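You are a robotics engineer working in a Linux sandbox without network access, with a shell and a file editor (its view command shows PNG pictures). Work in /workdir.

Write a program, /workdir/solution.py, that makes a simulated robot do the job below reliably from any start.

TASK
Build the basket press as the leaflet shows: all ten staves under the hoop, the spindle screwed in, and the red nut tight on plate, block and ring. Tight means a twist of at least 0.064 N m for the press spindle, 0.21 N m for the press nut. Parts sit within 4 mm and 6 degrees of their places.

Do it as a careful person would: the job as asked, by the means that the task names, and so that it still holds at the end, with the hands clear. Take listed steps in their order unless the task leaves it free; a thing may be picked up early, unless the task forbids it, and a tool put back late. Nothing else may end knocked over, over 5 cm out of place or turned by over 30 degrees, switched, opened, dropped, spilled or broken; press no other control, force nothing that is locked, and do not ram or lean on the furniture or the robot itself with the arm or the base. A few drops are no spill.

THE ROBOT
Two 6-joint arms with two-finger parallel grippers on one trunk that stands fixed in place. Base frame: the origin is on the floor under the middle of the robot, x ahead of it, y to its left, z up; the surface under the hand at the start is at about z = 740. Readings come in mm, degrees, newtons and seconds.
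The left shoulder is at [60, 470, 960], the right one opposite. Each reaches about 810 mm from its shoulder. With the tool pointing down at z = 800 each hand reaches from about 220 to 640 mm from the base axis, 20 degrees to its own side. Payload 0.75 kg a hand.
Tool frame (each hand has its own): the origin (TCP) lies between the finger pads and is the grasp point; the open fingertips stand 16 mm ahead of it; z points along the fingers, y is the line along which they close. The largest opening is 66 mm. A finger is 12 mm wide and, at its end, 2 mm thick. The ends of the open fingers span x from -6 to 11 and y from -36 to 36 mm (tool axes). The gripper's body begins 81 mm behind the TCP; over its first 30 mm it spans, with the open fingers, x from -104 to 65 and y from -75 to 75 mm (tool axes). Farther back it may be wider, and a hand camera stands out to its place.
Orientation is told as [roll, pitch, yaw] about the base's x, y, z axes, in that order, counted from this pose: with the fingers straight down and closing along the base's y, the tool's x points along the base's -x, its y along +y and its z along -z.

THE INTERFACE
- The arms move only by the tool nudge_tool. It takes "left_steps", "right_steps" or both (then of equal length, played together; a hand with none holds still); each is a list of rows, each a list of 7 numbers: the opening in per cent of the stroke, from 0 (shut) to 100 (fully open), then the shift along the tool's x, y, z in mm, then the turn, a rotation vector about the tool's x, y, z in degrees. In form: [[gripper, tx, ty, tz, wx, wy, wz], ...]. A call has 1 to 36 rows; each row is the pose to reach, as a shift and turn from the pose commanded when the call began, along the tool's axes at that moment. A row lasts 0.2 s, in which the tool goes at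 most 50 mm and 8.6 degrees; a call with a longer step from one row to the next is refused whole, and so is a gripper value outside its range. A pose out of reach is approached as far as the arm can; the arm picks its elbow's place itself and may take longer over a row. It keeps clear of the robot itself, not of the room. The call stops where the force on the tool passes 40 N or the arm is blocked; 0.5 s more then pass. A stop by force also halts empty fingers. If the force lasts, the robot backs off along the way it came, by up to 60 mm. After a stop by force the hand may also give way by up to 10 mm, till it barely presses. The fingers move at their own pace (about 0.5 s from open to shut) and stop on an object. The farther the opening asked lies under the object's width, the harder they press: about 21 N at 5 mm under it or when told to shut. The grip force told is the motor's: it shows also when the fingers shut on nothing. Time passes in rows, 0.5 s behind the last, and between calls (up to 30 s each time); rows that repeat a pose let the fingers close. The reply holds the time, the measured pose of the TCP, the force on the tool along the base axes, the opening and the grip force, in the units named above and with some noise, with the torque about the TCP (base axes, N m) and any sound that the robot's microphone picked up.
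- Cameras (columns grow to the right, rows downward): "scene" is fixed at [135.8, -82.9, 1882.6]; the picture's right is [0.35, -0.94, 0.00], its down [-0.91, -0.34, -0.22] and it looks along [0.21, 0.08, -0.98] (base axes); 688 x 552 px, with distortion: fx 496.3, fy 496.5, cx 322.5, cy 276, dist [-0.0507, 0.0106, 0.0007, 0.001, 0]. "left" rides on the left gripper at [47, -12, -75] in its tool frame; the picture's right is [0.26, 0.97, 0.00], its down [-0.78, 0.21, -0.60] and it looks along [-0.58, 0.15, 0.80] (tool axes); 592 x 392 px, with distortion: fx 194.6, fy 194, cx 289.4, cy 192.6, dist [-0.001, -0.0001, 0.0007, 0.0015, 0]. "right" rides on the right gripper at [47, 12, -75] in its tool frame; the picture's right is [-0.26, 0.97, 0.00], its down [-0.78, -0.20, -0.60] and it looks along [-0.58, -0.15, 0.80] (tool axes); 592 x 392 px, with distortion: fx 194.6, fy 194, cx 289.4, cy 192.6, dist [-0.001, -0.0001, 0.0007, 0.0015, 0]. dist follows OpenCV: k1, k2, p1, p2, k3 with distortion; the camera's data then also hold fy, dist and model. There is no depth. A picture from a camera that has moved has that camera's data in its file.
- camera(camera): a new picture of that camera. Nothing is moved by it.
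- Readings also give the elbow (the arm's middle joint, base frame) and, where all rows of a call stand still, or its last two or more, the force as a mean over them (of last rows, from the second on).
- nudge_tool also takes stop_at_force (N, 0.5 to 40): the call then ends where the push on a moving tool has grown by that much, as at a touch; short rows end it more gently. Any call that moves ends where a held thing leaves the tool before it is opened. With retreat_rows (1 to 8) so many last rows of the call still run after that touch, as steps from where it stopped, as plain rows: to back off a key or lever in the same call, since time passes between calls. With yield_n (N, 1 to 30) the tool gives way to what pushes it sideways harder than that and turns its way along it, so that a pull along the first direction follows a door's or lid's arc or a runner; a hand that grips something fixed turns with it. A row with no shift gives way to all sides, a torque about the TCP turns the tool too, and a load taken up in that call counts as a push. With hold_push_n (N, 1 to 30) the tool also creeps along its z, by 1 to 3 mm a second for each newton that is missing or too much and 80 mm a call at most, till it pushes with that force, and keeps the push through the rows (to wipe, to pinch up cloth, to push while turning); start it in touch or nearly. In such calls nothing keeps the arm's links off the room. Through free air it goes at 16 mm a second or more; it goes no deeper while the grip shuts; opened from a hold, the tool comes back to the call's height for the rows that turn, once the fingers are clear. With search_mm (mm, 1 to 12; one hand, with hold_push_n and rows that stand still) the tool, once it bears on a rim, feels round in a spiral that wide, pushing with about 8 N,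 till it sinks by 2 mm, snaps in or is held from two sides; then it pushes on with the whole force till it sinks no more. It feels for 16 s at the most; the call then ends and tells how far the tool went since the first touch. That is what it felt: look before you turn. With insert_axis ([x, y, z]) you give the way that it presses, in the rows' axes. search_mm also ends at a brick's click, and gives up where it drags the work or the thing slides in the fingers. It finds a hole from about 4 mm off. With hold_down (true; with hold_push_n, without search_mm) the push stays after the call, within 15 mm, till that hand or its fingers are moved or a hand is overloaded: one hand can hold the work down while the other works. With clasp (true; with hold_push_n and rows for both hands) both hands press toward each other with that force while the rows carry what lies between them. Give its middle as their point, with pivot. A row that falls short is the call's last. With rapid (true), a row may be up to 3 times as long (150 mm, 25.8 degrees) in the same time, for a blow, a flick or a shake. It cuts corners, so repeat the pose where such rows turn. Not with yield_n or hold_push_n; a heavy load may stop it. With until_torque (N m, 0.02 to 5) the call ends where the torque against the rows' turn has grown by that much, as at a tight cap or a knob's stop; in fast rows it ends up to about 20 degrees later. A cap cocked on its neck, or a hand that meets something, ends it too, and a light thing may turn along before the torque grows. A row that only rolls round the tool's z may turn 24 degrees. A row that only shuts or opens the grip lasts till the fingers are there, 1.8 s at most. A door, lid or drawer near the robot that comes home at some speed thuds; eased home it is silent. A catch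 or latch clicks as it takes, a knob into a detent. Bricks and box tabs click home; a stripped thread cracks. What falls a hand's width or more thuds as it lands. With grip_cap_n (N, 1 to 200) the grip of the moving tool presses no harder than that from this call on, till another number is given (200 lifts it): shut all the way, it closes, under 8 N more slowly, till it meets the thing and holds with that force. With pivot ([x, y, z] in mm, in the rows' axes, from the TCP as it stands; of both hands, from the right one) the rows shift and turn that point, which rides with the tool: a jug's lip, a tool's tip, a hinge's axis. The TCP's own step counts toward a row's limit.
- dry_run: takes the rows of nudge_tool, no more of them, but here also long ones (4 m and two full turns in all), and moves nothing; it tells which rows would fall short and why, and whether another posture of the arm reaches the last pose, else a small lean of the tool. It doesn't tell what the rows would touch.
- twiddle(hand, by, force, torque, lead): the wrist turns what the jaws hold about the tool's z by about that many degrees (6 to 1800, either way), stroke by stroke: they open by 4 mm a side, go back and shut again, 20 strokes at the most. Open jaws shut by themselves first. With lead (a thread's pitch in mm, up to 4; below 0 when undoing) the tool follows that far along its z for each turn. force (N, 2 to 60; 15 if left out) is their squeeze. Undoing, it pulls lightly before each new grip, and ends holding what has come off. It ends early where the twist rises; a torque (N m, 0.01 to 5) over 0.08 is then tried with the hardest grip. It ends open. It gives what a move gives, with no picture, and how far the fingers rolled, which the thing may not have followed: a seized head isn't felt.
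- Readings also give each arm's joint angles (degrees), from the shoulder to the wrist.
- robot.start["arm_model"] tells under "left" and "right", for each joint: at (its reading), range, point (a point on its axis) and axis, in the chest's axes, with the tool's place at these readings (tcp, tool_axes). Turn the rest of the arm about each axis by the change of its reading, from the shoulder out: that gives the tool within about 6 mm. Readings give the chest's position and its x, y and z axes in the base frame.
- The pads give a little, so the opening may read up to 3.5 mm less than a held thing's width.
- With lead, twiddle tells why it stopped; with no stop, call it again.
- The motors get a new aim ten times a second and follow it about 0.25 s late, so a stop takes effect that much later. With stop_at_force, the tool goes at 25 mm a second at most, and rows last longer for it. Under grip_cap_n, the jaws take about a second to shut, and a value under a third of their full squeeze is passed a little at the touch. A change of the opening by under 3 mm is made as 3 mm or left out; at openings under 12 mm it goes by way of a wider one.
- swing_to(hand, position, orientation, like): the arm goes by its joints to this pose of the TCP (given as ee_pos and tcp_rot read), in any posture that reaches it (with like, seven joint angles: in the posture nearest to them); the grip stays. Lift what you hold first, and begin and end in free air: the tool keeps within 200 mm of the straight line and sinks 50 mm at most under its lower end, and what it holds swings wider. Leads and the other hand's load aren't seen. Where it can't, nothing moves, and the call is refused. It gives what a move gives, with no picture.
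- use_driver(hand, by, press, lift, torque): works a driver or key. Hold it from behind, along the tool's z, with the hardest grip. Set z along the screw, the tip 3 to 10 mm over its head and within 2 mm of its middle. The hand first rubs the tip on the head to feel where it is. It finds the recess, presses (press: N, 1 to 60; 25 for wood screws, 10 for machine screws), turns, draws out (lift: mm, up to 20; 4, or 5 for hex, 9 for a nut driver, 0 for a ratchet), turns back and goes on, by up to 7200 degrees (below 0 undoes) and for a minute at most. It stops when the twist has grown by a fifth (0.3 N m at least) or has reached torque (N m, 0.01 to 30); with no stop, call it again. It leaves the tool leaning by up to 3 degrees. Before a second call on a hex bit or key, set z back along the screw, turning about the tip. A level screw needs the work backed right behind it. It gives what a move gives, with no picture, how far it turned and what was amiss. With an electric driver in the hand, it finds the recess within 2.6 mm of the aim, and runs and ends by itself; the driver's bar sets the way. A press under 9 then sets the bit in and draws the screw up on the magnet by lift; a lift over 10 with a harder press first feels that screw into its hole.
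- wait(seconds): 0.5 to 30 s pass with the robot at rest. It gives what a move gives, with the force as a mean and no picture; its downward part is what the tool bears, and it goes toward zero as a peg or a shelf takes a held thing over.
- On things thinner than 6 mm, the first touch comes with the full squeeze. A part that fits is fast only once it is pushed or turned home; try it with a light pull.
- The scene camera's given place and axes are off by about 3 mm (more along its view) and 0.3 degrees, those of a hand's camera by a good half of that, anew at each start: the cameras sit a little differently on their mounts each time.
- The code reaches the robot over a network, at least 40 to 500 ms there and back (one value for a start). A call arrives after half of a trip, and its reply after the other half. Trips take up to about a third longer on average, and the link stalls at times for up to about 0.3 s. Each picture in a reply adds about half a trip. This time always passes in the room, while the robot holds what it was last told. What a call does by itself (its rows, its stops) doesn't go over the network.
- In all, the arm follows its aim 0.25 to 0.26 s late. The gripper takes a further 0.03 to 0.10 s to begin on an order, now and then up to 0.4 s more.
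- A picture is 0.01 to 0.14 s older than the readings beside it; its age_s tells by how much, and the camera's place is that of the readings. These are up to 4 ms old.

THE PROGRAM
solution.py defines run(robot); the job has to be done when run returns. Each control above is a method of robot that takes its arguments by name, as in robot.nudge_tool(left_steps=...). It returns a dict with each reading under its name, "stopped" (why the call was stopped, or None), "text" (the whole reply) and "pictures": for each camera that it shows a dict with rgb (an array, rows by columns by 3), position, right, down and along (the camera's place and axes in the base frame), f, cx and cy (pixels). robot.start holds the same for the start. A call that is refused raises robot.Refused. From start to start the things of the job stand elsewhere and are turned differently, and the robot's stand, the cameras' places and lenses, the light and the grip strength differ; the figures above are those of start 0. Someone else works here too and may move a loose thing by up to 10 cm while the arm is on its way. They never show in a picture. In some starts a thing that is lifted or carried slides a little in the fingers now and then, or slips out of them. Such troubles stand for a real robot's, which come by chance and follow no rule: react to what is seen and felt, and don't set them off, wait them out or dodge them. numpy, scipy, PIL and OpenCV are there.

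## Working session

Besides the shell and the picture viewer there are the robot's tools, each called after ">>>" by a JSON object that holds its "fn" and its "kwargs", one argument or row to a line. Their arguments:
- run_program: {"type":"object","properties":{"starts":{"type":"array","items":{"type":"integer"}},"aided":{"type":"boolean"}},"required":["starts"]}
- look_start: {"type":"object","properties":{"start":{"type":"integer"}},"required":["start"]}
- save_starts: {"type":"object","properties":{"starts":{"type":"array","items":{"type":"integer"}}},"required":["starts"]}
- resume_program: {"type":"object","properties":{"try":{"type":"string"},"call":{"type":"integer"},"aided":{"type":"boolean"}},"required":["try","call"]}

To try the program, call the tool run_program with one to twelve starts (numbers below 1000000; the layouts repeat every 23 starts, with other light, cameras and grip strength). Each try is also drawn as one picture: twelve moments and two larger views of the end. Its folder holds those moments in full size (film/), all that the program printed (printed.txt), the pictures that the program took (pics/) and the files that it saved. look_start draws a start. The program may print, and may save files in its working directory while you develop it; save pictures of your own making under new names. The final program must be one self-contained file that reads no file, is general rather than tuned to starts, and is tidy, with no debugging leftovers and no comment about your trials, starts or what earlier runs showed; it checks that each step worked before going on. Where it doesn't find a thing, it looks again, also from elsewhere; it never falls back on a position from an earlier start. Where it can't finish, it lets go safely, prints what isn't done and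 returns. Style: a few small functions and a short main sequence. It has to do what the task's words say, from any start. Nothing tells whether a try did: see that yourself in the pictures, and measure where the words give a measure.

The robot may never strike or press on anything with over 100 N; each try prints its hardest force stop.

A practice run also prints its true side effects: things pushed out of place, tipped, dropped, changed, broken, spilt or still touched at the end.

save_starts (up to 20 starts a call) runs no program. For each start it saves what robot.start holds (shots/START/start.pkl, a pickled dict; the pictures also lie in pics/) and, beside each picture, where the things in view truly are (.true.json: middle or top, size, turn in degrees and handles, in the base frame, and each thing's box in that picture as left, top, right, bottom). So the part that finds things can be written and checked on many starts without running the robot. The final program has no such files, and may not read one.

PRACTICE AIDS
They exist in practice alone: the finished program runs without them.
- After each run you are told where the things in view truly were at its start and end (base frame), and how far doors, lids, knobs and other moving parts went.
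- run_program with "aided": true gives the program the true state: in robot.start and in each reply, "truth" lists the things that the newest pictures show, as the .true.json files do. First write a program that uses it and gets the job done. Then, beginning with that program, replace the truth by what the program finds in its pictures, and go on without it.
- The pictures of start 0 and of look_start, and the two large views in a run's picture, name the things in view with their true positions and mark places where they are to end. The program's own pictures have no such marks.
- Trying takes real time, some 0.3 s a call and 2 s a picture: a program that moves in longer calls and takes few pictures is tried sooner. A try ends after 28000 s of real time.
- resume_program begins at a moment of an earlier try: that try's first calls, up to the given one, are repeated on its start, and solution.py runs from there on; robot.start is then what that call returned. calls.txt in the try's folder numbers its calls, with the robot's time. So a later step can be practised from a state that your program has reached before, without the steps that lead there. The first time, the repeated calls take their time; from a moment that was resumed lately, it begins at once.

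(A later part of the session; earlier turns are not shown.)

```bash
cd /workdir; wc -l src/*.py; cat src/d_robot.py
```

```text
   224 src/a_geometry.py
    89 src/b_models.py
   381 src/c_vision.py
   185 src/d_robot.py
   294 src/e_plan.py
    56 src/e_travel.py
   126 src/f_fallen.py
   163 src/f_survey.py
   252 src/g_handle.py
   111 src/g_install.py
   104 src/g_recover.py
    62 src/g_shove.py
   168 src/h_screw.py
   126 src/i_main.py
  2341 total
# ---------------------------------------------------------------- the robot

OPEN, EMPTY = 66., 4.             # the widest opening, and one that holds nothing


class Trouble(Exception):
    """A step did not go as planned."""


def sag(side, q):
    """How far each joint hangs off its command, and the half width of its friction band around that."""
    middle = radians(gravity_load(side, q) * [0, .79, .52, 4.3, 3.3, 8])
    return middle, radians([.16, .27, .38, .18, .3, .18]) + [0, .5 * abs(middle[1]), 0, 0, 0, 0]


class Arm:
    """Commands one arm so that its soft joints come to rest at the readings that are wanted."""

    def __init__(self, cell, side):
        self.cell, self.side, self.held, self.opening = cell, side, None, OPEN
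        start = cell.robot.start
        self.link = Linkage(cell.belief, side, np.zeros(6))
        self.read(start)
        self.mount = inv(self.told(start)) @ camera_pose(start['pictures'][side])
        self.camera = Frame(cell.belief)
        self.camera.put(self.mount, (1, 1, 1.5, .12, .12, .12), self.link)
        self.guess_aim()

    @property
    def q(self):
        return self.link.q

    def told(self, reply):
        turn = Rotation.from_euler('xyz', reply[self.side + '_tcp_rot'], degrees=True)
        return pose(turn.as_matrix() @ DOWNWARD, reply[self.side + '_ee_pos'])

    def read(self, reply):
        """Takes in the readings; the tool's pose sharpens the rounded joint angles."""
        q = radians(np.delete(reply[self.side + '_joint angles'], 2)) * JOINT_SIGN[self.side]
        T, F = self.told(reply), fk(self.side, q)
        weight = np.r_[[1 / 130] * 3, 1, 1, 1]
        A, miss = jacobian(self.side, q) * weight[:, None], np.r_[T[:3, 3] - F[:3, 3], rotvec(T[:3, :3] @ F[:3, :3].T)]
        self.link.note(q + np.linalg.solve(A.T @ A + np.eye(6), A.T @ (miss * weight)))
        self.width, self.force = reply[self.side + '_gripper_width'], np.array(reply[self.side + '_contact_force'])
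        self.torque = reply[self.side + '_wrist_torque']

    def guess_aim(self):
        self.aim, self.play = self.q - sag(self.side, self.q)[0], np.zeros(6)

    def send(self, poses):
        """Commands these poses in turn."""
        for i in range(0, len(poses), 36):
            rows = [inv(fk(self.side, self.aim)) @ T for T in poses[i:i + 36]]
            rows = [[self.opening / OPEN * 100, *T[:3, 3].tolist(), *np.degrees(rotvec(T[:3, :3])).round(5).tolist()]
                    for T in rows]
            reply = self.cell.nudge(self.side, rows)
            self.aim = ik(self.side, poses[i + len(rows) - 1])
            if self.aim is None or reply['stopped'] or 'out of reach' in reply['text']:
                self.guess_aim()
            if self.held and self.width < EMPTY:
                raise Trouble(f'the {self.held.kind} slipped from the fingers')
            if reply['stopped']:
                raise Trouble(reply['stopped'])

    def grip(self, opening):
        self.opening = min(opening, OPEN)
        self.send([fk(self.side, self.aim)] * 3)

    def shift(self, by):
        """Shifts the command alone, to take back a push."""
        if norm(by) > 2:
            self.send([shifted(fk(self.side, self.aim), by)])

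    def follow(self, path):
        """Passes these joint readings, each joint led by its friction in the way that it moves."""
        before, play, poses = self.q, self.play, [fk(self.side, self.aim)]
        for last, q in zip([before, *path], path):
            middle, band = sag(self.side, q)
            play = np.clip(play + 10 * (q - last), -band, band)
            A, B = poses[-1], fk(self.side, q - middle + play)
            n = int(max(norm(B[:3, 3] - A[:3, 3]) / 45, norm(rotvec(A[:3, :3].T @ B[:3, :3])) / .14)) + 1
            poses += [blend(A, B, (i + 1) / n) for i in range(n)]
        self.send(poses[1:])
        self.play = np.where(abs(self.q - before) > .008, play, np.clip(self.aim + middle - self.q, -band, band))

    def trace(self, poses):
        """Takes the tool through these true poses."""
        path = [self.link.nearest(T) for T in poses]
        if any(q is None for q in path):
            raise Trouble(f'a place is out of the {self.side} arm\'s reach')
        self.follow(path)

    def line(self, T, step=10):
        A = self.link.pose()
        n = int(max(norm(T[:3, 3] - A[:3, 3]) / step, norm(rotvec(A[:3, :3].T @ T[:3, :3])) / .06)) + 1
        self.trace([blend(A, T, (i + 1) / n) for i in range(n)])

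    def slide(self, point, shift):
        """Moves a point that rides with the hand by a small shift, without turning the command."""
        before, aim, play, rng = self.q, self.aim, self.play, np.random.default_rng(0)
        effect = jacobian(self.side, before, point)[:3]
        cause, band = np.linalg.inv(jacobian(self.side, aim))[:, :3], sag(self.side, before)[1]
        poses, gone = [fk(self.side, aim)], np.zeros(3)
        for move in np.linspace(gone, shift, int(norm(shift) / 3) + 3)[1:]:
            best = want = move - gone
            for spread in (6, 3, 1.5, .7, .3, .1):
                shifts = np.r_[[best, 0 * best], best + rng.normal(size=(300, 3)) * spread]
                led = shifts @ cause.T + play
                result = (led - np.clip(led, -band, band)) @ effect.T
                i = ((((result - want) * [1, 1, .4]) ** 2).sum(1) + .002 * ((shifts - want) ** 2).sum(1)).argmin()
                best = shifts[i]
            gone, play = gone + result[i], np.clip(led[i], -band, band)
            poses.append(shifted(poses[-1], best))
        self.send(poses[1:])
        moved, led = self.q - before, self.aim - aim
        self.play = np.where((abs(moved) > .0015) & (moved * led > 0), np.sign(moved) * band,
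                             np.clip(self.play + led - moved, -band, band))

    def settle(self, point, goal, tolerance=.5):
        """Brings a point, given in the tool's frame, to the goal, going by the readings."""
        for _ in range(3):
            at = tf(self.link.pose(), point)
            if norm((goal - at) * [1, 1, .4]) > tolerance:
                self.slide(at, goal - at)


class Cell:
    """The robot, the things on its table, and what is known about them."""

    def __init__(self, robot):
        self.robot, self.belief, self.things, self.fitted, self.fences = robot, Belief(), [], [], []
        self.arms = [Arm(self, side) for side in SHOULDER]
        self.overhead = Frame(self.belief)
        self.overhead.put(camera_pose(robot.start['pictures']['scene']), (2.5, 2.5, 5, .25, .25, .25))
        self.work, self.failed_grips, self.rng = None, [], np.random.default_rng(0)
        for kind in ('base', 'leaflet', 'rack', 'hoop', 'plate', 'nut', 'holder', 'block', 'ring'):
            self.add(kind)
        for slot in SLOTS:
            self.add('stave', self.the('rack'), slot, 18)
        self.add('spindle', self.the('holder'), flat(0, 0, 6), 34)

    def other(self, arm):
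        return self.arms[arm is self.arms[0]]

    def add(self, kind, parent=None, local=NOWHERE, depth=0.):
        """A new thing: far away until it is found, or in its place in a parent."""
        thing = Thing(self.belief, kind)
        thing.put(local, np.multiply(IN_SEAT[kind], .5), parent)
        thing.depth = depth
        self.things.append(thing)

    def every(self, kind):
        return [thing for thing in self.things if thing.kind == kind]

    def the(self, kind):
        return self.every(kind)[0]

    def kit(self, thing):
        return [thing] + [t for t in self.things if t.parent is thing]

    def standing(self):
        return [t for t in self.things if not isinstance(t.parent, Linkage)]

    def landmarks(self):
        return [t for t in self.standing() if t.kind != 'leaflet']

    def nudge(self, side, rows):
        try:
            reply = self.robot.nudge_tool(**{side + '_steps': rows})
        except self.robot.Refused as refusal:
            raise Trouble(f'a move was refused: {refusal}') from refusal
        for arm in self.arms:
            arm.read(reply)
        return reply

    def view(self, arm=None, picture=None):
        """A new picture from that arm's camera, or from the scene camera."""
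        if picture is None:
            name = arm.side if arm else 'scene'
            picture = self.robot.camera(camera=name)['pictures'][name]
            q = ik(arm.side, camera_pose(picture) @ inv(arm.mount)) if arm else None
            if q is not None and abs(q - arm.q).max() < .1:
                arm.link.note(q)
        stances = {each.link: (each.q, each.width) for each in self.arms}
        return View(picture, arm.camera if arm else self.overhead, self.things, stances)
```

```bash
cd /workdir; cat src/h_screw.py src/i_main.py
```

```text
# ---------------------------------------------------------------- screwing

PITCH = 2.
SPINDLE_TWIST = .064                                  # N m
NUT_PUSH = 10.                                        # N on a wing, which makes .38 N m
SPINDLE_HOME, NUT_HOME = FLOOR - 10, FLOOR + 120      # heights of their feet over the table when tight
NUT_PLAY = (.3, .3, 1, .2, .2, 12)                     # how well its place is known after a stroke
CRANK, WING = 38., 17.5                               # where a finger pushes on a wing: radius and height
ABOVE = 42.                                           # how high the fingers are lifted to pass over the wings
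FIRST, LAST = radians(275), radians(45)               # bearings between which a stroke on the nut runs


def axle_seat(cell, height, mouth=0, drops=(0,), sweep=0):
    return Seat(cell.the('base'), flat(0, 0, FLOOR + height), evenly(24), mouth, drops, radians(sweep))


def height_of(cell, thing):
    return (inv(cell.the('base').pose()) @ thing.pose())[2, 3]


def widest_stroke(cell, spindle):
    """Hand, grip and directions of the fingers (falling) for the longest stroke on the spindle."""
    best, foot = (-np.inf,), spindle.pose()[:3, 3]
    for arm in cell.arms:
        space, ahead = Space(cell, arm, other_at_rest(cell, arm)), heading(foot - SHOULDER[arm.side])
        for grip in GRIPS['spindle']:
            angles = []
            for angle in ahead + radians(np.arange(90, -91, -5)):
                q = arm.link.solve(flat(*foot, angle) @ grip.tool)
                angles = angles[-20:] + [angle] if strain(q) < 12 and space.gap(q, grip.spread, 6) > 5 else []
                merit, middle = len(angles) - grip.cost / 2, flat(*foot, (angles or [0])[len(angles) // 2]) @ grip.tool
                if merit > best[0] and (not angles or space.way_out(middle, grip.spread, 45) is not None):
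                    best = merit, arm, grip, angles
    if len(best[3]) < 7:
        raise Trouble('neither hand can turn the spindle')
    return best[1:]


def screw_spindle(cell, spindle):
    """Turns the spindle stroke by stroke till it is down and the jaws slip on it."""
    arm, grip, angles = widest_stroke(cell, spindle)
    say('strokes', arm.side, len(angles) * 5 - 5, describe(Plan(0, arm, grip, None, None)), now(cell))  #dbg
    base, middle, due = cell.the('base'), angles[len(angles) // 2], (height_of(cell, spindle) - SPINDLE_HOME) / PITCH
    angles, twists = np.linspace(angles[0], angles[-1], len(angles) // 3 + 1), []

    def tool(angle):
        return flat(*spindle.pose()[:3, 3], angle) @ grip.tool

    def direction():
        return middle + (heading((arm.link.pose() @ inv(grip.tool))[:, 0]) - middle + pi) % (2 * pi) - pi

    reach_for(cell, arm, spindle, inv(spindle.pose()) @ tool(middle), grip.spread)
    while not twists or due > .5 or due > -1.7 and min(twists[-2:]) < np.median(twists) + SPINDLE_TWIST:
        arm.trace([tool(angle) for angle in angles[::-1] if angle > direction()] or [tool(angles[0])])
        arm.settle(np.zeros(3), tool(angles[0])[:3, 3], 2.5)
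        close_on(arm, grip, 'spindle')
        first = direction()
        arm.trace([tool(angle) for angle in angles[1:]])
        due -= (first - direction()) / (2 * pi)
        spindle.put(flat(0, 0, SPINDLE_HOME + PITCH * max(due, 0)), IN_SEAT['spindle'], base)
        twists.append(arm.torque[2])
        say('  stroke %.2f' % due, arm.width, arm.force, arm.torque, truth(cell, spindle))  #dbg
        arm.grip(grip.spread)
    arm.trace([tool(angle) for angle in angles[::-1] if angle < middle] + [tool(middle)])
    leave(cell, arm)
    confirm(cell, spindle, axle_seat(cell, SPINDLE_HOME - FLOOR), 0, [arm])


class Crank(namedtuple('Crank', 'arm ahead tilt')):
    """A way to push the nut's wings round with shut fingers. Bearings count from the direction ahead."""

    def tool(self, nut, bearing, lift=0.):
        azimuth = self.ahead + np.interp(bearing, (LAST, FIRST), radians([-22, 28]))
        at = nut.pose()[:3, 3] + rot(2, self.ahead + bearing) @ (CRANK, 0, lift)
        return pose(p=at) @ pinch(azimuth, self.tilt + self.tilt / 8 * cos(bearing), 0, WING)

    def spot(self, nut):
        """Where the fingers cross the wings, counted from the nut's axis, and how far they are lifted."""
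        tool = self.arm.link.pose()
        return (tool @ inv(pinch(heading(tool[:, 2]), np.arccos(-tool[2, 2]), 0, WING)) - nut.pose())[:3, 3]

    def bearing(self, nut):
        return (heading(self.spot(nut)) - self.ahead) % (2 * pi)


def best_crank(cell, nut):
    best, least, lifts = None, np.inf, (NUT_HOME - height_of(cell, nut), ABOVE)
    for arm in cell.arms:
        space = Space(cell, arm, other_at_rest(cell, arm), [nut])
        for turn, tilt in product(range(-30, 31, 10), range(15, 66, 5)):
            crank = Crank(arm, heading(nut.pose()[:3, 3] - SHOULDER[arm.side]) + radians(turn), radians(tilt))
            postures = [arm.link.solve(crank.tool(nut, b, lift)) for b in np.linspace(LAST, FIRST, 9) for lift in lifts]
            cost = max(map(strain, postures)) + ((tilt - 25) / 8) ** 2
            if cost < least and min(space.gap(q, 0, 5) for q in postures[::2]) > 3:
                best, least = crank, cost
    if best is None:
        raise Trouble('neither hand can turn the nut')
    return best


def push_wing(crank, nut, bearings, drag):
    """Pushes on step by step, and straight ahead where the nut holds the fingers back. Returns whether it is tight.

    drag gathers, by bearing, the push that the joints' friction feigns while the nut turns freely.
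    """
    arm, push = crank.arm, 0
    try:
        for bearing in bearings:
            arm.trace([crank.tool(nut, bearing + radians(a)) for a in (7.5, 0)])
            for _ in range(12):
                at = crank.bearing(nut)
                outward = rot(2, crank.ahead + at)[:, 0]
                onward = np.cross(outward, UP)
                if at < bearing + radians(10):
                    drag[bearing] = min(drag.get(bearing, np.inf), -arm.force @ onward)
                    break
                push = max(push, -arm.force @ onward - np.interp(at, *zip(*sorted(drag.items()))))
                say('  push %.0f lag %.0f %.1f net %.1f' % (np.degrees(bearing), np.degrees(at - bearing), -arm.force @ onward, push), truth(arm.cell, nut))  #dbg
                if push > NUT_PUSH:
                    return True
                if at < bearing + radians(20):
                    break
                arm.shift(7 * onward + .5 * (CRANK * outward - crank.spot(nut)))
    except Trouble:
        if push < .75 * NUT_PUSH:
            raise
        return True
    return False


def find_wing(cell, crank, nut):
    """Looks at the nut. Returns the bearing at which the fingers go down behind a wing, and the way left to screw."""
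    base = cell.the('base')
    places = [(nut.local() @ flat(0, 0, 0, a), NUT_PLAY, base) for a in radians(range(0, 180, 20))]
    if guess(sight(cell, [crank.arm], base, nut)[0], nut, places, .65) < SEEN:
        raise Trouble('the nut is not where it was')
    entry = FIRST - (FIRST - radians(40) + crank.ahead - heading(nut.pose()[:, 0])) % pi
    say('  entry %.0f height %.1f' % (np.degrees(entry), height_of(cell, nut) - NUT_HOME), truth(cell, nut))  #dbg
    return entry, height_of(cell, nut) - NUT_HOME


def screw_nut(cell, nut):
    """Pushes the nut's wings round, half a turn a stroke, till it is down and tight."""
    crank, base, tight = best_crank(cell, nut), cell.the('base'), False
    arm, steps, drag = crank.arm, np.arange(LAST, FIRST, radians(15))[::-1], {0: 7., 2 * pi: 7.}
    say('crank', arm.side, np.degrees(crank[1:]), now(cell))  #dbg
    park(cell, cell.other(arm))
    leave(cell, arm)
    arm.grip(0)
    approach(cell, arm, crank.tool(nut, LAST, ABOVE), 6)
    arm.line(crank.tool(nut, LAST, ABOVE))
    for _ in range(24):
        entry, height = find_wing(cell, crank, nut)
        loose, bearings = height > 3.5, steps[steps < entry - .05]
        if tight and not loose:
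            return
        arm.trace([crank.tool(nut, bearing, ABOVE) for bearing in np.linspace(LAST, entry, 9)]
                  + [crank.tool(nut, entry, lift) for lift in np.linspace(ABOVE, 0, 4)[1:]])
        if loose:
            arm.trace([crank.tool(nut, bearing) for bearing in bearings[:-1]])
        tight = push_wing(crank, nut, bearings[-1:] if loose else bearings, drag)
        finger = crank.bearing(nut)
        back = min(finger + .25, FIRST)
        arm.trace([crank.tool(nut, back, lift) for lift in np.linspace(0, ABOVE, 4)]
                  + [crank.tool(nut, bearing, ABOVE) for bearing in np.linspace(back, LAST, 9) if tight])
        yaw = crank.ahead + finger - radians(18) - heading(base.pose()[:, 0])
        nut.put(flat(0, 0, NUT_HOME + max(height - PITCH / 2, 0), yaw), NUT_PLAY, base)
    raise Trouble('the nut is not tight')
# ---------------------------------------------------------------- the job

PATIENCE = 6                      # mishaps in a row after which a step is given up


def set_staves(cell, pockets):
    """Fills these pockets in the order that leaves most room for the last ones."""
    staves = [t for t in cell.every('stave') if t not in cell.fitted]
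    order, left = [], [k for k in pockets if not any(map(pocket(cell, k).under, cell.fitted))]

    def cost_as_last(k):
        fences = cell.fences
        cell.fences = fences + [(BODIES['stave'], pocket(cell, j).pose()) for j in left if j != k]
        costs = [choose(cell, [], pocket(cell, k), GRIPS['stave'], [arm]).cost + 12 * far[arm] for arm in cell.arms]
        cell.fences = fences
        return min(costs)

    far = {arm: choose(cell, staves, None, GRIPS['stave'], [arm]).cost > 20 for arm in cell.arms}
    while left:
        order.insert(0, min(left, key=cost_as_last))
        left.remove(order[0])
    for k in order:
        say('POCKET', k, mark(cell))  #dbg
        install(cell, 'stave', pocket(cell, k))


def hoop_seat(cell):
    return Seat(cell.the('base'), flat(0, 0, FLOOR + 85, radians(-72)), evenly(10), 15, (2, 5, 8))


def centre_hoop(cell, limit):
    """The staves have play in their pockets; shifts the hoop to the middle if they lean."""
    hoop, seat = cell.the('hoop'), hoop_seat(cell)

    def unsettle():
        for thing in cell.fitted:
            thing.loosen(1)

    for _ in range(4):
        if norm(hoop.local()[:2, 3]) < limit:
            return
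        _, arm, grip, take, _ = choose(cell, [hoop], None, GRIPS['hoop'], cell.arms)
        if arm is None:
            break
        reach_for(cell, arm, *take.choice, grip.spread)
        eyes = [arm] + post(cell, cell.other(arm), [hoop], [arm.q])
        close_on(arm, grip, 'hoop')
        for _ in range(4):
            unsettle()
            sight(cell, eyes, seat.parent)
            miss = (seat.pose() - hoop.pose())[:3, 3] * (1, 1, 0)
            say('  centring', miss, arm.force, truth(cell, hoop))  #dbg
            if norm(miss) < 1:
                break
            arm.settle(np.zeros(3), arm.link.pose()[:3, 3] + .8 * miss)
        arm.grip(grip.spread)
        leave(cell, arm)
        unsettle()
        confirm(cell, hoop, seat, 0, eyes)
    if norm(hoop.local()[:2, 3]) > 4:
        print('The hoop may sit too far off the middle.')


def look_over(cell):
    """Looks at the finished press, and puts the hoop right if it has shifted."""
    base = cell.the('base')
    for thing in cell.fitted:
        thing.loosen(.5)
    if refit(inspect(cell, [cell.the('hoop'), base]), cell.kit(base), [arm.link for arm in cell.arms]) < SEEN - .1:
        raise Trouble('the press does not look as it should')
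    say('  hoop', cell.the('hoop').local()[:3, 3], truth(cell, cell.the('hoop')))  #dbg
    centre_hoop(cell, 3)


STEPS = {
    'finding the parts': find_parts,
    'the first five staves': lambda cell: set_staves(cell, range(5)),
    'the other five staves': lambda cell: set_staves(cell, range(5, 10)),
    'the hoop': lambda cell: install(cell, 'hoop', hoop_seat(cell)),
    'centring the hoop': lambda cell: centre_hoop(cell, 2.4),
    'starting the spindle': lambda cell: install(cell, 'spindle', axle_seat(cell, -1, 1, (0,), 70)),
    'screwing the spindle in': lambda cell: screw_spindle(cell, cell.the('spindle')),
    'the plate': lambda cell: install(cell, 'plate', axle_seat(cell, 0, 136, (3, 12, 20, 28, 36))),
    'the block': lambda cell: install(cell, 'block', axle_seat(cell, 88, 48, (3, 10, 18))),
    'the ring': lambda cell: install(cell, 'ring', axle_seat(cell, 110, 26, (3, 8))),
    'starting the nut': lambda cell: install(cell, 'nut', axle_seat(cell, 132.5, 3.5, (0,), 45)),
    'tightening the nut': lambda cell: screw_nut(cell, cell.the('nut')),
    'the last look': look_over,
}


def attempt(cell, step):
    """Does a step, going on with it after a mishap for as long as that gets anywhere. Returns whether it is done."""
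    mishaps = []
    while mishaps.count(len(cell.fitted)) < PATIENCE:
        try:
            if not cell.__dict__.pop('mended', True): recover(cell)  #dbg
            if mishaps:
                recover(cell)
            STEPS[step](cell)
            return True
        except Trouble as trouble:
            print(f'Trouble with {step}: {trouble}.')
            say('TROUBLE', trouble, mark(cell))  #dbg
            mishaps.append(len(cell.fitted))
    return False


def stand_down(cell):
    """Sets down what is still held and takes the hands away."""
    with suppress(Trouble):
        free_hands(cell)
    for arm in cell.arms:
        with suppress(Trouble):
            park(cell, arm)


def run(robot):
    cell, undone = Cell(robot), list(STEPS)
    cell, undone = resumed(cell, undone)  #dbg
    say('STEP', undone[0], mark(cell, undone))  #dbg
    while undone and attempt(cell, undone[0]):
        undone.pop(0)
        say('STEP', undone[:1], mark(cell, undone))  #dbg
    stand_down(cell)
    print('Not done: ' + ', '.join(undone) if undone else 'The press is built.')
```

```bash
cd /workdir; cat src/g_handle.py src/g_install.py
```

```text
# ---------------------------------------------------------------- picking and placing

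RIM = circle_points(12, 0, 6)
OFFER = Seat(None, flat(380, 0, 840), {radians(a): 0 for a in (-90, -75, 75, 90)}, 0, (0,))      # held out in the air
OFFSETS = np.array([(0, 0), (0, 0), (1.5, 0), (-.8, 1.3), (-.8, -1.3)])


def shows(views, things):
    """How many pieces of the things' edges lie in these pictures."""
    return sum(len(view.edgelets(things)[0]) for view in views) if things else 0


def sight(cell, eyes, anchor, without=None):
    """New pictures, fitted to the anchor and its parts, and to all else if little of that shows.

    Returns them and the share of the edges found.
    """
    views, loose = [cell.view(eye) for eye in eyes], [eye.link for eye in eyes]
    kit = [t for t in cell.kit(anchor) if t is not without] if anchor else []
    others, count = [t for t in cell.landmarks() if t not in kit and t is not without], shows(views, kit)
    if count < 60 + 40 * (kit[:1] != [cell.the('base')]) and shows(views, others) > 30:
        refit(views, others, loose)
    if not kit or anchor.kind == 'base' and count < 25:
        return views, 1
    return views, refit(views, kit, loose + [anchor] * (anchor.kind != 'base'))


def watch(cell, arm, eyes, anchor=None):
    """Finds out anew how the held part lies in the fingers and over the anchor."""
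    thing, (views, share) = arm.held, sight(cell, eyes, anchor)
    if share < SEEN:
        raise Trouble(f'the place for the {thing.kind} is not where it was')
    shiny = thing.kind == 'spindle'               # the near camera cannot tell the distance of shiny steel
    first, second = (views[1:], []) if shiny else (views[:1], views[1:])
    thing.loosen(.3 * shiny)
    if first and refit(first, [thing], [thing]) < SEEN and shows(first, [thing]) >= 25 * shiny:
        hanging = inv(thing.pivot) @ thing.local()
        swings = [thing.pivot @ pose(rot(1, radians(a))) @ hanging for a in (0, 20, -20, 40, -40)]
        if guess(first, thing, [(T, np.multiply(IN_HAND, 7), arm.link, thing.pivot) for T in swings]) < SEEN - .1:
            raise Trouble(f'the {thing.kind} has shifted in the fingers')
    if second:
        thing.loosen(1)
        refit(second, [thing], [])


def turned(A, B):
    return norm(rotvec(A[:3, :3].T @ B[:3, :3]))


def reach_for(cell, arm, thing, tool, opening):
    """Sets the open fingers at the pose tool in the thing's frame, looking on the way that it is still there."""
    if not cell.other(arm).held:
        park(cell, cell.other(arm))
    leave(cell, arm)
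    arm.grip(opening)
    back, space = approach(cell, arm, thing.pose() @ tool, 45), Space(cell, arm)
    postures = {length: arm.link.solve(shifted(thing.pose() @ tool, length * back)) for length in range(8, 45, 4)}
    back *= next((length for length, q in postures.items() if q is not None and space.gap(q, opening) > 6.5), 45)
    for look in range(3):
        if sight(cell, [arm], thing.parent if isinstance(thing.parent, Thing) else thing)[1] < SEEN:
            raise Trouble(f'the {thing.kind} is not where it was')
        if not look or turned(arm.link.pose(), thing.pose() @ tool) > radians(2.5) and look < 2:
            arm.line(shifted(thing.pose() @ tool, back))
        else:
            break
    for share in (1, .5, 0):
        arm.settle(np.zeros(3), (thing.pose() @ tool)[:3, 3] + share * back, 1.3 if share else .8)


def close_on(arm, grip, name):
    arm.grip(0)
    if abs(arm.width - grip.width + 1) > 3.5:
        raise Trouble(f'the fingers missed the {name}')


def pick(cell, arm, grip, thing, tool):
    """Takes the thing from where it stands, or from the other hand, with the tool at that pose in its frame."""
    other, support, doubt = cell.other(arm), thing.parent, 1 if thing.upright() else 3
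    reach_for(cell, arm, thing, tool, grip.spread)
    miss = inv(arm.link.pose()) @ thing.pose() @ tool
    close_on(arm, grip, thing.kind)
    say('  gripped', arm.width, 'miss', miss[:3, 3], np.degrees(rotvec(miss[:3, :3])))  #dbg
    squared = twist([miss[0, 3], 0, miss[2, 3], 0, rotvec(miss[:3, :3])[1], 0])
    thing.put(squared @ inv(grip.tool), np.multiply(IN_HAND, doubt), arm.link, pose(p=(3, 0, 8)))
    arm.held, thing.grip = thing, grip
    if other.held:
        other.held = None
        other.grip(grip.spread + 10)
        park(cell, other)
    elif support and support.kind != 'base':
        support.loosen(.3)
    arm.settle(np.zeros(3), arm.link.pose()[:3, 3] + (thing.depth + 10) * UP, 3)
    thing.depth = 0
    leave(cell, arm)
    refit([cell.view(arm)], [thing], [thing])
    say('  in hand', err(thing.local() @ grip.tool, np.eye(4)), truth(cell, thing))  #dbg


def align(cell, arm, seat, angle, offset, eyes):
    """Brings the held part square over the seat, its foot a little above the mouth."""
    thing = arm.held
    swivels = thing.kind == 'spindle'             # a touch at its foot turns it in the fingers
    for look in range(5):
        if not look or turned(thing.pose(), seat.pose(0, angle)) > radians(2) and look < 3:
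            arm.line(seat.pose(seat.mouth + 7 + 6 * swivels, angle) @ inv(thing.local()))
        watch(cell, arm, eyes, seat.parent)
        if swivels and seat.sweep and turned(thing.local(), inv(thing.grip.tool)) > radians(8):
            raise Trouble('the spindle has turned in the fingers')
        goal = tf(seat.pose(seat.mouth + 5), (*offset, 0))
        miss = norm((goal - thing.pose()[:3, 3]) * [1, 1, .3])
        say('  align', err(thing.pose(), seat.pose(seat.mouth + 5, angle)), truth(cell, thing))  #dbg
        arm.settle(thing.local()[:3, 3], goal)
        if miss < 2.5 and (look > 1 or turned(thing.pose(), seat.pose(0, angle)) < radians(2)):
            return


def descend(arm, goal, mouth):
    """Lowers the held part's foot to the goal, or till it bears on something. Returns the way asked for in vain."""
    foot, owed, sunk = arm.held.local()[:3, 3], 0., 0.
    at = tf(arm.link.pose(), foot)
    while owed < (9 if sunk < 2 else 20) and at[2] > goal[2] + .5 and arm.force[2] < 20:
        across = (goal - at)[:2] * (at[2] > mouth + 1 + min(owed, 2))
        step = min(at[2] - goal[2] + 1, 1 if norm(across) > 1.2 else 5 if at[2] > mouth - 12 else 12)
        arm.slide(at, np.r_[across, -step])
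        before, at = at, tf(arm.link.pose(), foot)
        sunk = before[2] - at[2]
        owed = max(owed * (sunk < max(.6 * step, 2)) + step - sunk, 0)
        say('  down', at - goal, '%.1f' % owed, arm.force)  #dbg
    return owed


def wiggle(arm, seat, angle, drop):
    """Rocks a part that sticks on its way in. Returns the way asked for in vain, downward."""
    thing, height = arm.held, seat.height(arm.held)
    aim = max(height - 10, drop - 2)
    poses = [seat.pose(aim, angle + radians(a)) for a in (0, 1.5, 3, 1, -1, -3, -1, 1, 2, 0, 0)]
    if thing.kind == 'hoop' and height > seat.mouth - 4:      # circling catches the staves that lean outward
        poses = [shifted(poses[0], by) for by in circle_points(4, 0, 16)] + poses[-2:]
    arm.trace([T @ inv(thing.local()) for T in poses])
    say('  wiggled', err(arm.held.pose(), seat.pose(0, angle)), arm.force, truth(arm.cell, thing))  #dbg
    return max(seat.height(thing) - aim, 0)


def push_in(cell, arm, seat, angle, drop, offset, eyes):
    """Works the held part down for as long as it goes. Returns whether it is far enough in to be let go."""
    thing = arm.held
    for _ in range(8):
        owed = descend(arm, tf(seat.pose(drop), (*offset, -2 * (drop == 0))), seat.pose(seat.mouth)[2, 3])
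        height = seat.height(thing)
        if height > drop + 4:
            owed = wiggle(arm, seat, angle, drop)
        if not drop + 4 < seat.height(thing) < height - 5:
            break
    arm.link.loosen(3)
    watch(cell, arm, eyes, seat.parent)
    height = seat.height(thing)
    say('  height %.1f owed %.1f' % (height, owed), truth(cell, thing))  #dbg
    arm.shift(.7 * owed * UP)
    return height < max(drop + 3.5, min(seat.mouth - (5.5 if any(offset) else 8), drop + 25))


def start_thread(cell, arm, seat, angle, drop, offset, eyes):
    """Turns the held part into its thread. Returns whether it then holds against a pull."""
    hand = inv(arm.held.local())
    with suppress(Trouble):                       # a thread may take with a jolt that stops the arm
        descend(arm, tf(seat.pose(drop), (*offset, -2)), seat.pose(seat.mouth)[2, 3])
    arm.trace([seat.pose(-5, a) @ hand for a in np.linspace(angle, angle - seat.sweep, 10)[1:]])
    at, asked = arm.link.pose()[:3, 3], 0
    for pull in (22, 12):
        arm.slide(at, pull * UP)
        asked, risen = asked + pull, arm.link.pose()[2, 3] - at[2]
        say('  pulled', arm.link.pose()[:3, 3] - at, arm.force, truth(arm.cell, arm.held))  #dbg
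        if risen > 12:
            break
        if arm.force[2] < -7:
            arm.shift(.7 * (risen - asked) * UP)
            return True
    return False


def lower(cell, arm, seat, angle, drop, eyes):
    """Lets the held part down into the seat, trying beside the first place if it won't go in."""
    thing = arm.held
    for offset in OFFSETS * (2 if thing.kind == 'hoop' else 1):
        align(cell, arm, seat, angle, offset, eyes)
        if (start_thread if seat.sweep else push_in)(cell, arm, seat, angle, drop, offset, eyes):
            return
        arm.slide(thing.pose()[:3, 3], max(seat.mouth + 7 - seat.height(thing), 0) * UP)
        thing.loosen(1)
    raise Trouble(f'the {thing.kind} does not go into its place')


def confirm(cell, thing, seat, angle, eyes):
    """Makes sure in new pictures that the thing is down on the seat."""
    there, play = seat.local @ flat(0, 0, 0, angle), IN_SEAT[thing.kind] if seat.parent else ON_TABLE
    sigma = np.add(play, (0, 0, 0, 1.5 * (thing.kind == 'stave'), 0, 10 * (thing.kind == 'nut')))
    thing.put(there, sigma, seat.parent)
    views = sight(cell, eyes, seat.parent, thing)[0]
    share = guess(views, thing, [(there, sigma + (0, 0, z, 0, 0, 0), seat.parent) for z in (0, 6)], 1)
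    share = share if share > SEEN else refit(views, [thing], [thing])
    say('  placed', err(thing.pose(), seat.pose(0, angle)), truth(cell, thing))  #dbg
    if share < SEEN or not seat.under(thing):
        raise Trouble(f'the {thing.kind} is not in its place')
    thing.put(shifted(thing.local(), (there - thing.local())[2, 3] * UP), play, seat.parent)


def best_end(cell, arm, seat, tool=None):
    """The best way to bring the held part to the seat, as it lies in the fingers now or with the tool as given."""
    grip = arm.held.grip._replace(tool=inv(arm.held.local()) if tool is None else tool)
    return roomiest(Space(cell, arm, loaded=False), grip, rated(arm, gives(seat, grip)), np.inf)


def show(cell, arm):
    """Holds the part out in the open for the other hand's camera, which sees how it leans."""
    end = best_end(cell, arm, OFFER._replace(angles=evenly(24)))
    if end.poses:
        travel(cell, arm, arm.link.solve(end.poses[0]))
        arm.held.loosen(2)
        watch(cell, arm, [arm] + post(cell, cell.other(arm), [arm.held]))
        say('  shown', err(arm.held.local() @ arm.held.grip.tool, np.eye(4)), truth(cell, arm.held))  #dbg
        park(cell, cell.other(arm))


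def place(cell, arm, seat, planned=None):
    """Puts the held part on the seat, lets go, and checks that it stands there."""
    thing, other, eyes = arm.held, cell.other(arm), [arm]
    planned = best_end(cell, arm, seat).choice or planned
    if planned is None:
        raise Trouble(f'no room to put the {thing.kind} down')
    angle, drop = planned

    def tool(height, turn=0.):
        return seat.pose(height, angle - turn) @ inv(thing.local())

    approach(cell, arm, tool(seat.mouth + HOVER), 12)
    views = sight(cell, eyes, seat.parent)[0]
    if refit(views, [thing], [thing] * (thing.kind != 'spindle')) < SEEN - .1 and thing.kind == 'spindle':
        raise Trouble('the spindle has shifted in the fingers')
    if thing.kind != 'stave' or not views[0].in_sight(tf(seat.pose(seat.mouth), RIM), views[0].eye(), []).all():
        arm.line(tool(seat.mouth + HOVER))
        postures = [arm.link.solve(T) for T in (tool(drop), tool(drop, seat.sweep), tool(drop + 50, seat.sweep))]
        eyes += post(cell, other, [thing, seat.parent or thing], [arm.q] + [q for q in postures if q is not None])
    lower(cell, arm, seat, angle, drop, eyes)
    if thing.kind == 'hoop':
        arm.settle(thing.local()[:3, 3], seat.pose(seat.height(thing))[:3, 3])
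    arm.grip(thing.grip.spread)
    arm.held, thing.depth = None, seat.mouth
    thing.put(seat.local @ flat(0, 0, 0, angle - seat.sweep), IN_SEAT[thing.kind], seat.parent)
    leave(cell, arm)
    for neighbour in cell.fitted:
        neighbour.loosen(1 if thing.kind == 'hoop' else .3)
    confirm(cell, thing, seat, angle - seat.sweep, eyes)
# ---------------------------------------------------------------- getting a part to its seat

class Ghost(namedtuple('Ghost', 'kind depth T')):
    """A part as it would stand somewhere."""

    def pose(self):
        return self.T


Work = namedtuple('Work', 'thing seat')


def pocket(cell, k):
    return Seat(cell.the('base'), POCKETS[k], evenly(2), 18, (0, 5, 9))


def table_spots(cell, kind):
    spots = [flat(x, y, TABLE) for y in (0, 70, -70, 140, -140, 250, -250) for x in (360, 300, 420)]
    return [Seat(None, T, evenly(24), 0, (1,)) for T in spots
            if all(t.body.distance(tf(inv(t.pose()) @ T, BODIES[kind].cloud), 30) > 25 for t in cell.standing())]


def stopovers(cell, kind):
    """Free places where a part can stand for a while."""
    if kind == 'spindle':
        return [Seat(cell.the('holder'), flat(0, 0, 6), evenly(24), 34, (0, 8))]
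    if kind == 'stave':
        seats = [Seat(cell.the('rack'), S, evenly(2), 18, (0, 5, 9)) for S in SLOTS]
        seats += [pocket(cell, k) for k in range(5 if len(cell.fitted) < 5 else 10)]
        staves = [t for t in cell.standing() if t.kind == kind]
        return [seat for seat in seats if not any(
            seat.under(t) or t.body.distance(tf(inv(t.pose()) @ seat.pose(), t.body.cloud), 2) <= 1 for t in staves)]
    return table_spots(cell, kind)


def usable_grips(cell, things, arms):
    """The grips worth trying on these things; those that have just failed cost more."""
    kind = things[0].kind
    grips = GRIPS[kind]
    if not all(thing.upright() for thing in things):
        grips = [g for g in grips + FALLEN_GRIPS.get(kind, []) if choose(cell, things, None, [g], arms).arm]
    return [g._replace(cost=g.cost + 6 * sum(g.tool is failed.tool for failed in cell.failed_grips)) for g in grips]


def next_move(cell, things, seat):
    """A plan for one of the things, and where it ends: on the seat or, if that is too awkward, half way."""
    kind, arms = things[0].kind, [arm for arm in cell.arms if not arm.held]
    grips = usable_grips(cell, things, arms)
    plan, end = choose(cell, things, seat, grips, arms), seat
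    ideal = choose(cell, [], seat, GRIPS[kind], arms) if plan.cost > 12 else plan
    least = plan.cost - 10
    if grips and len(arms) == 2 and ideal.cost < least:
        if kind == 'spindle':
            low = PASSING_GRIPS if things[0].upright() else [grip for grip in grips if grip.tool[2, 3] < 75]
            first, holder = choose(cell, things, OFFER, low, [cell.other(ideal.arm)]), stopovers(cell, kind)[0]
            if first.cost < least:
                return first, OFFER
            first = plan if things[0].upright() else choose(cell, things, holder, grips, arms)
            return (first, holder) if first.cost < least else (plan, seat)
        for stop in islice(stopovers(cell, kind), 12):
            second = choose(cell, [Ghost(kind, stop.mouth, stop.pose())], seat, GRIPS[kind], arms)
            first = choose(cell, things, stop, grips, arms) if second.cost < least else second
            if max(first.cost, second.cost) < least:
                plan, end, least = first, stop, max(first.cost, second.cost) - 2
    return plan, end


def first_move(cell, things, seat):
    """As next_move, but a fallen part that is hard to get at is first pushed into the open."""
    plan, end = next_move(cell, things, seat)
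    for _ in range(3):
        if plan.cost < 30 or not any(shove(cell, thing, seat) for thing in things):
            break
        plan, end = next_move(cell, things, seat)
    return plan, end


def plan_move(cell, things, seat):
    """The next move toward the seat; a part that has gone astray comes first if it can be got at."""
    astray = [t for t in things if t.parent in (None, cell.the('base'))]
    groups = (astray, 0), ([t for t in things if t not in astray], 25)
    moves = [(*first_move(cell, group, seat), wait) for group, wait in groups if group]
    moves = [move for move in moves if move[0].arm]
    if not moves:
        cell.work = Work((astray or things)[0], seat)
        raise Trouble(f'neither hand can bring the {things[0].kind} to its place')
    return min(moves, key=lambda move: move[0].cost + move[2])[:2]


def install(cell, kind, seat):
    """Brings a part of that kind onto the seat, unless one stands there."""
    things = [t for t in cell.every(kind) if t not in cell.fitted]
    for _ in range(5):
        for thing in (t for t in things if t.parent is seat.parent and seat.under(t)):
            cell.fitted.append(thing)
            cell.work, cell.failed_grips = None, []
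            return
        plan, end = plan_move(cell, things, seat)
        say('plan', kind, describe(plan), 'to', 'seat' if end is seat else end.pose()[:3, 3], now(cell))  #dbg
        (thing, tool), arm = plan.take.choice, plan.arm
        things, cell.work, unsure = [thing], Work(thing, end), kind == 'spindle' or not thing.upright()
        cell.failed_grips.append(plan.grip)
        pick(cell, arm, plan.grip, thing, tool)
        if end is OFFER:
            travel(cell, arm, arm.link.solve(plan.give.poses[0]))
        else:
            if unsure:
                show(cell, arm)
            place(cell, arm, end, plan.give.choice)
        cell.failed_grips.pop()
    raise Trouble(f'the {kind} is not in its place')
```

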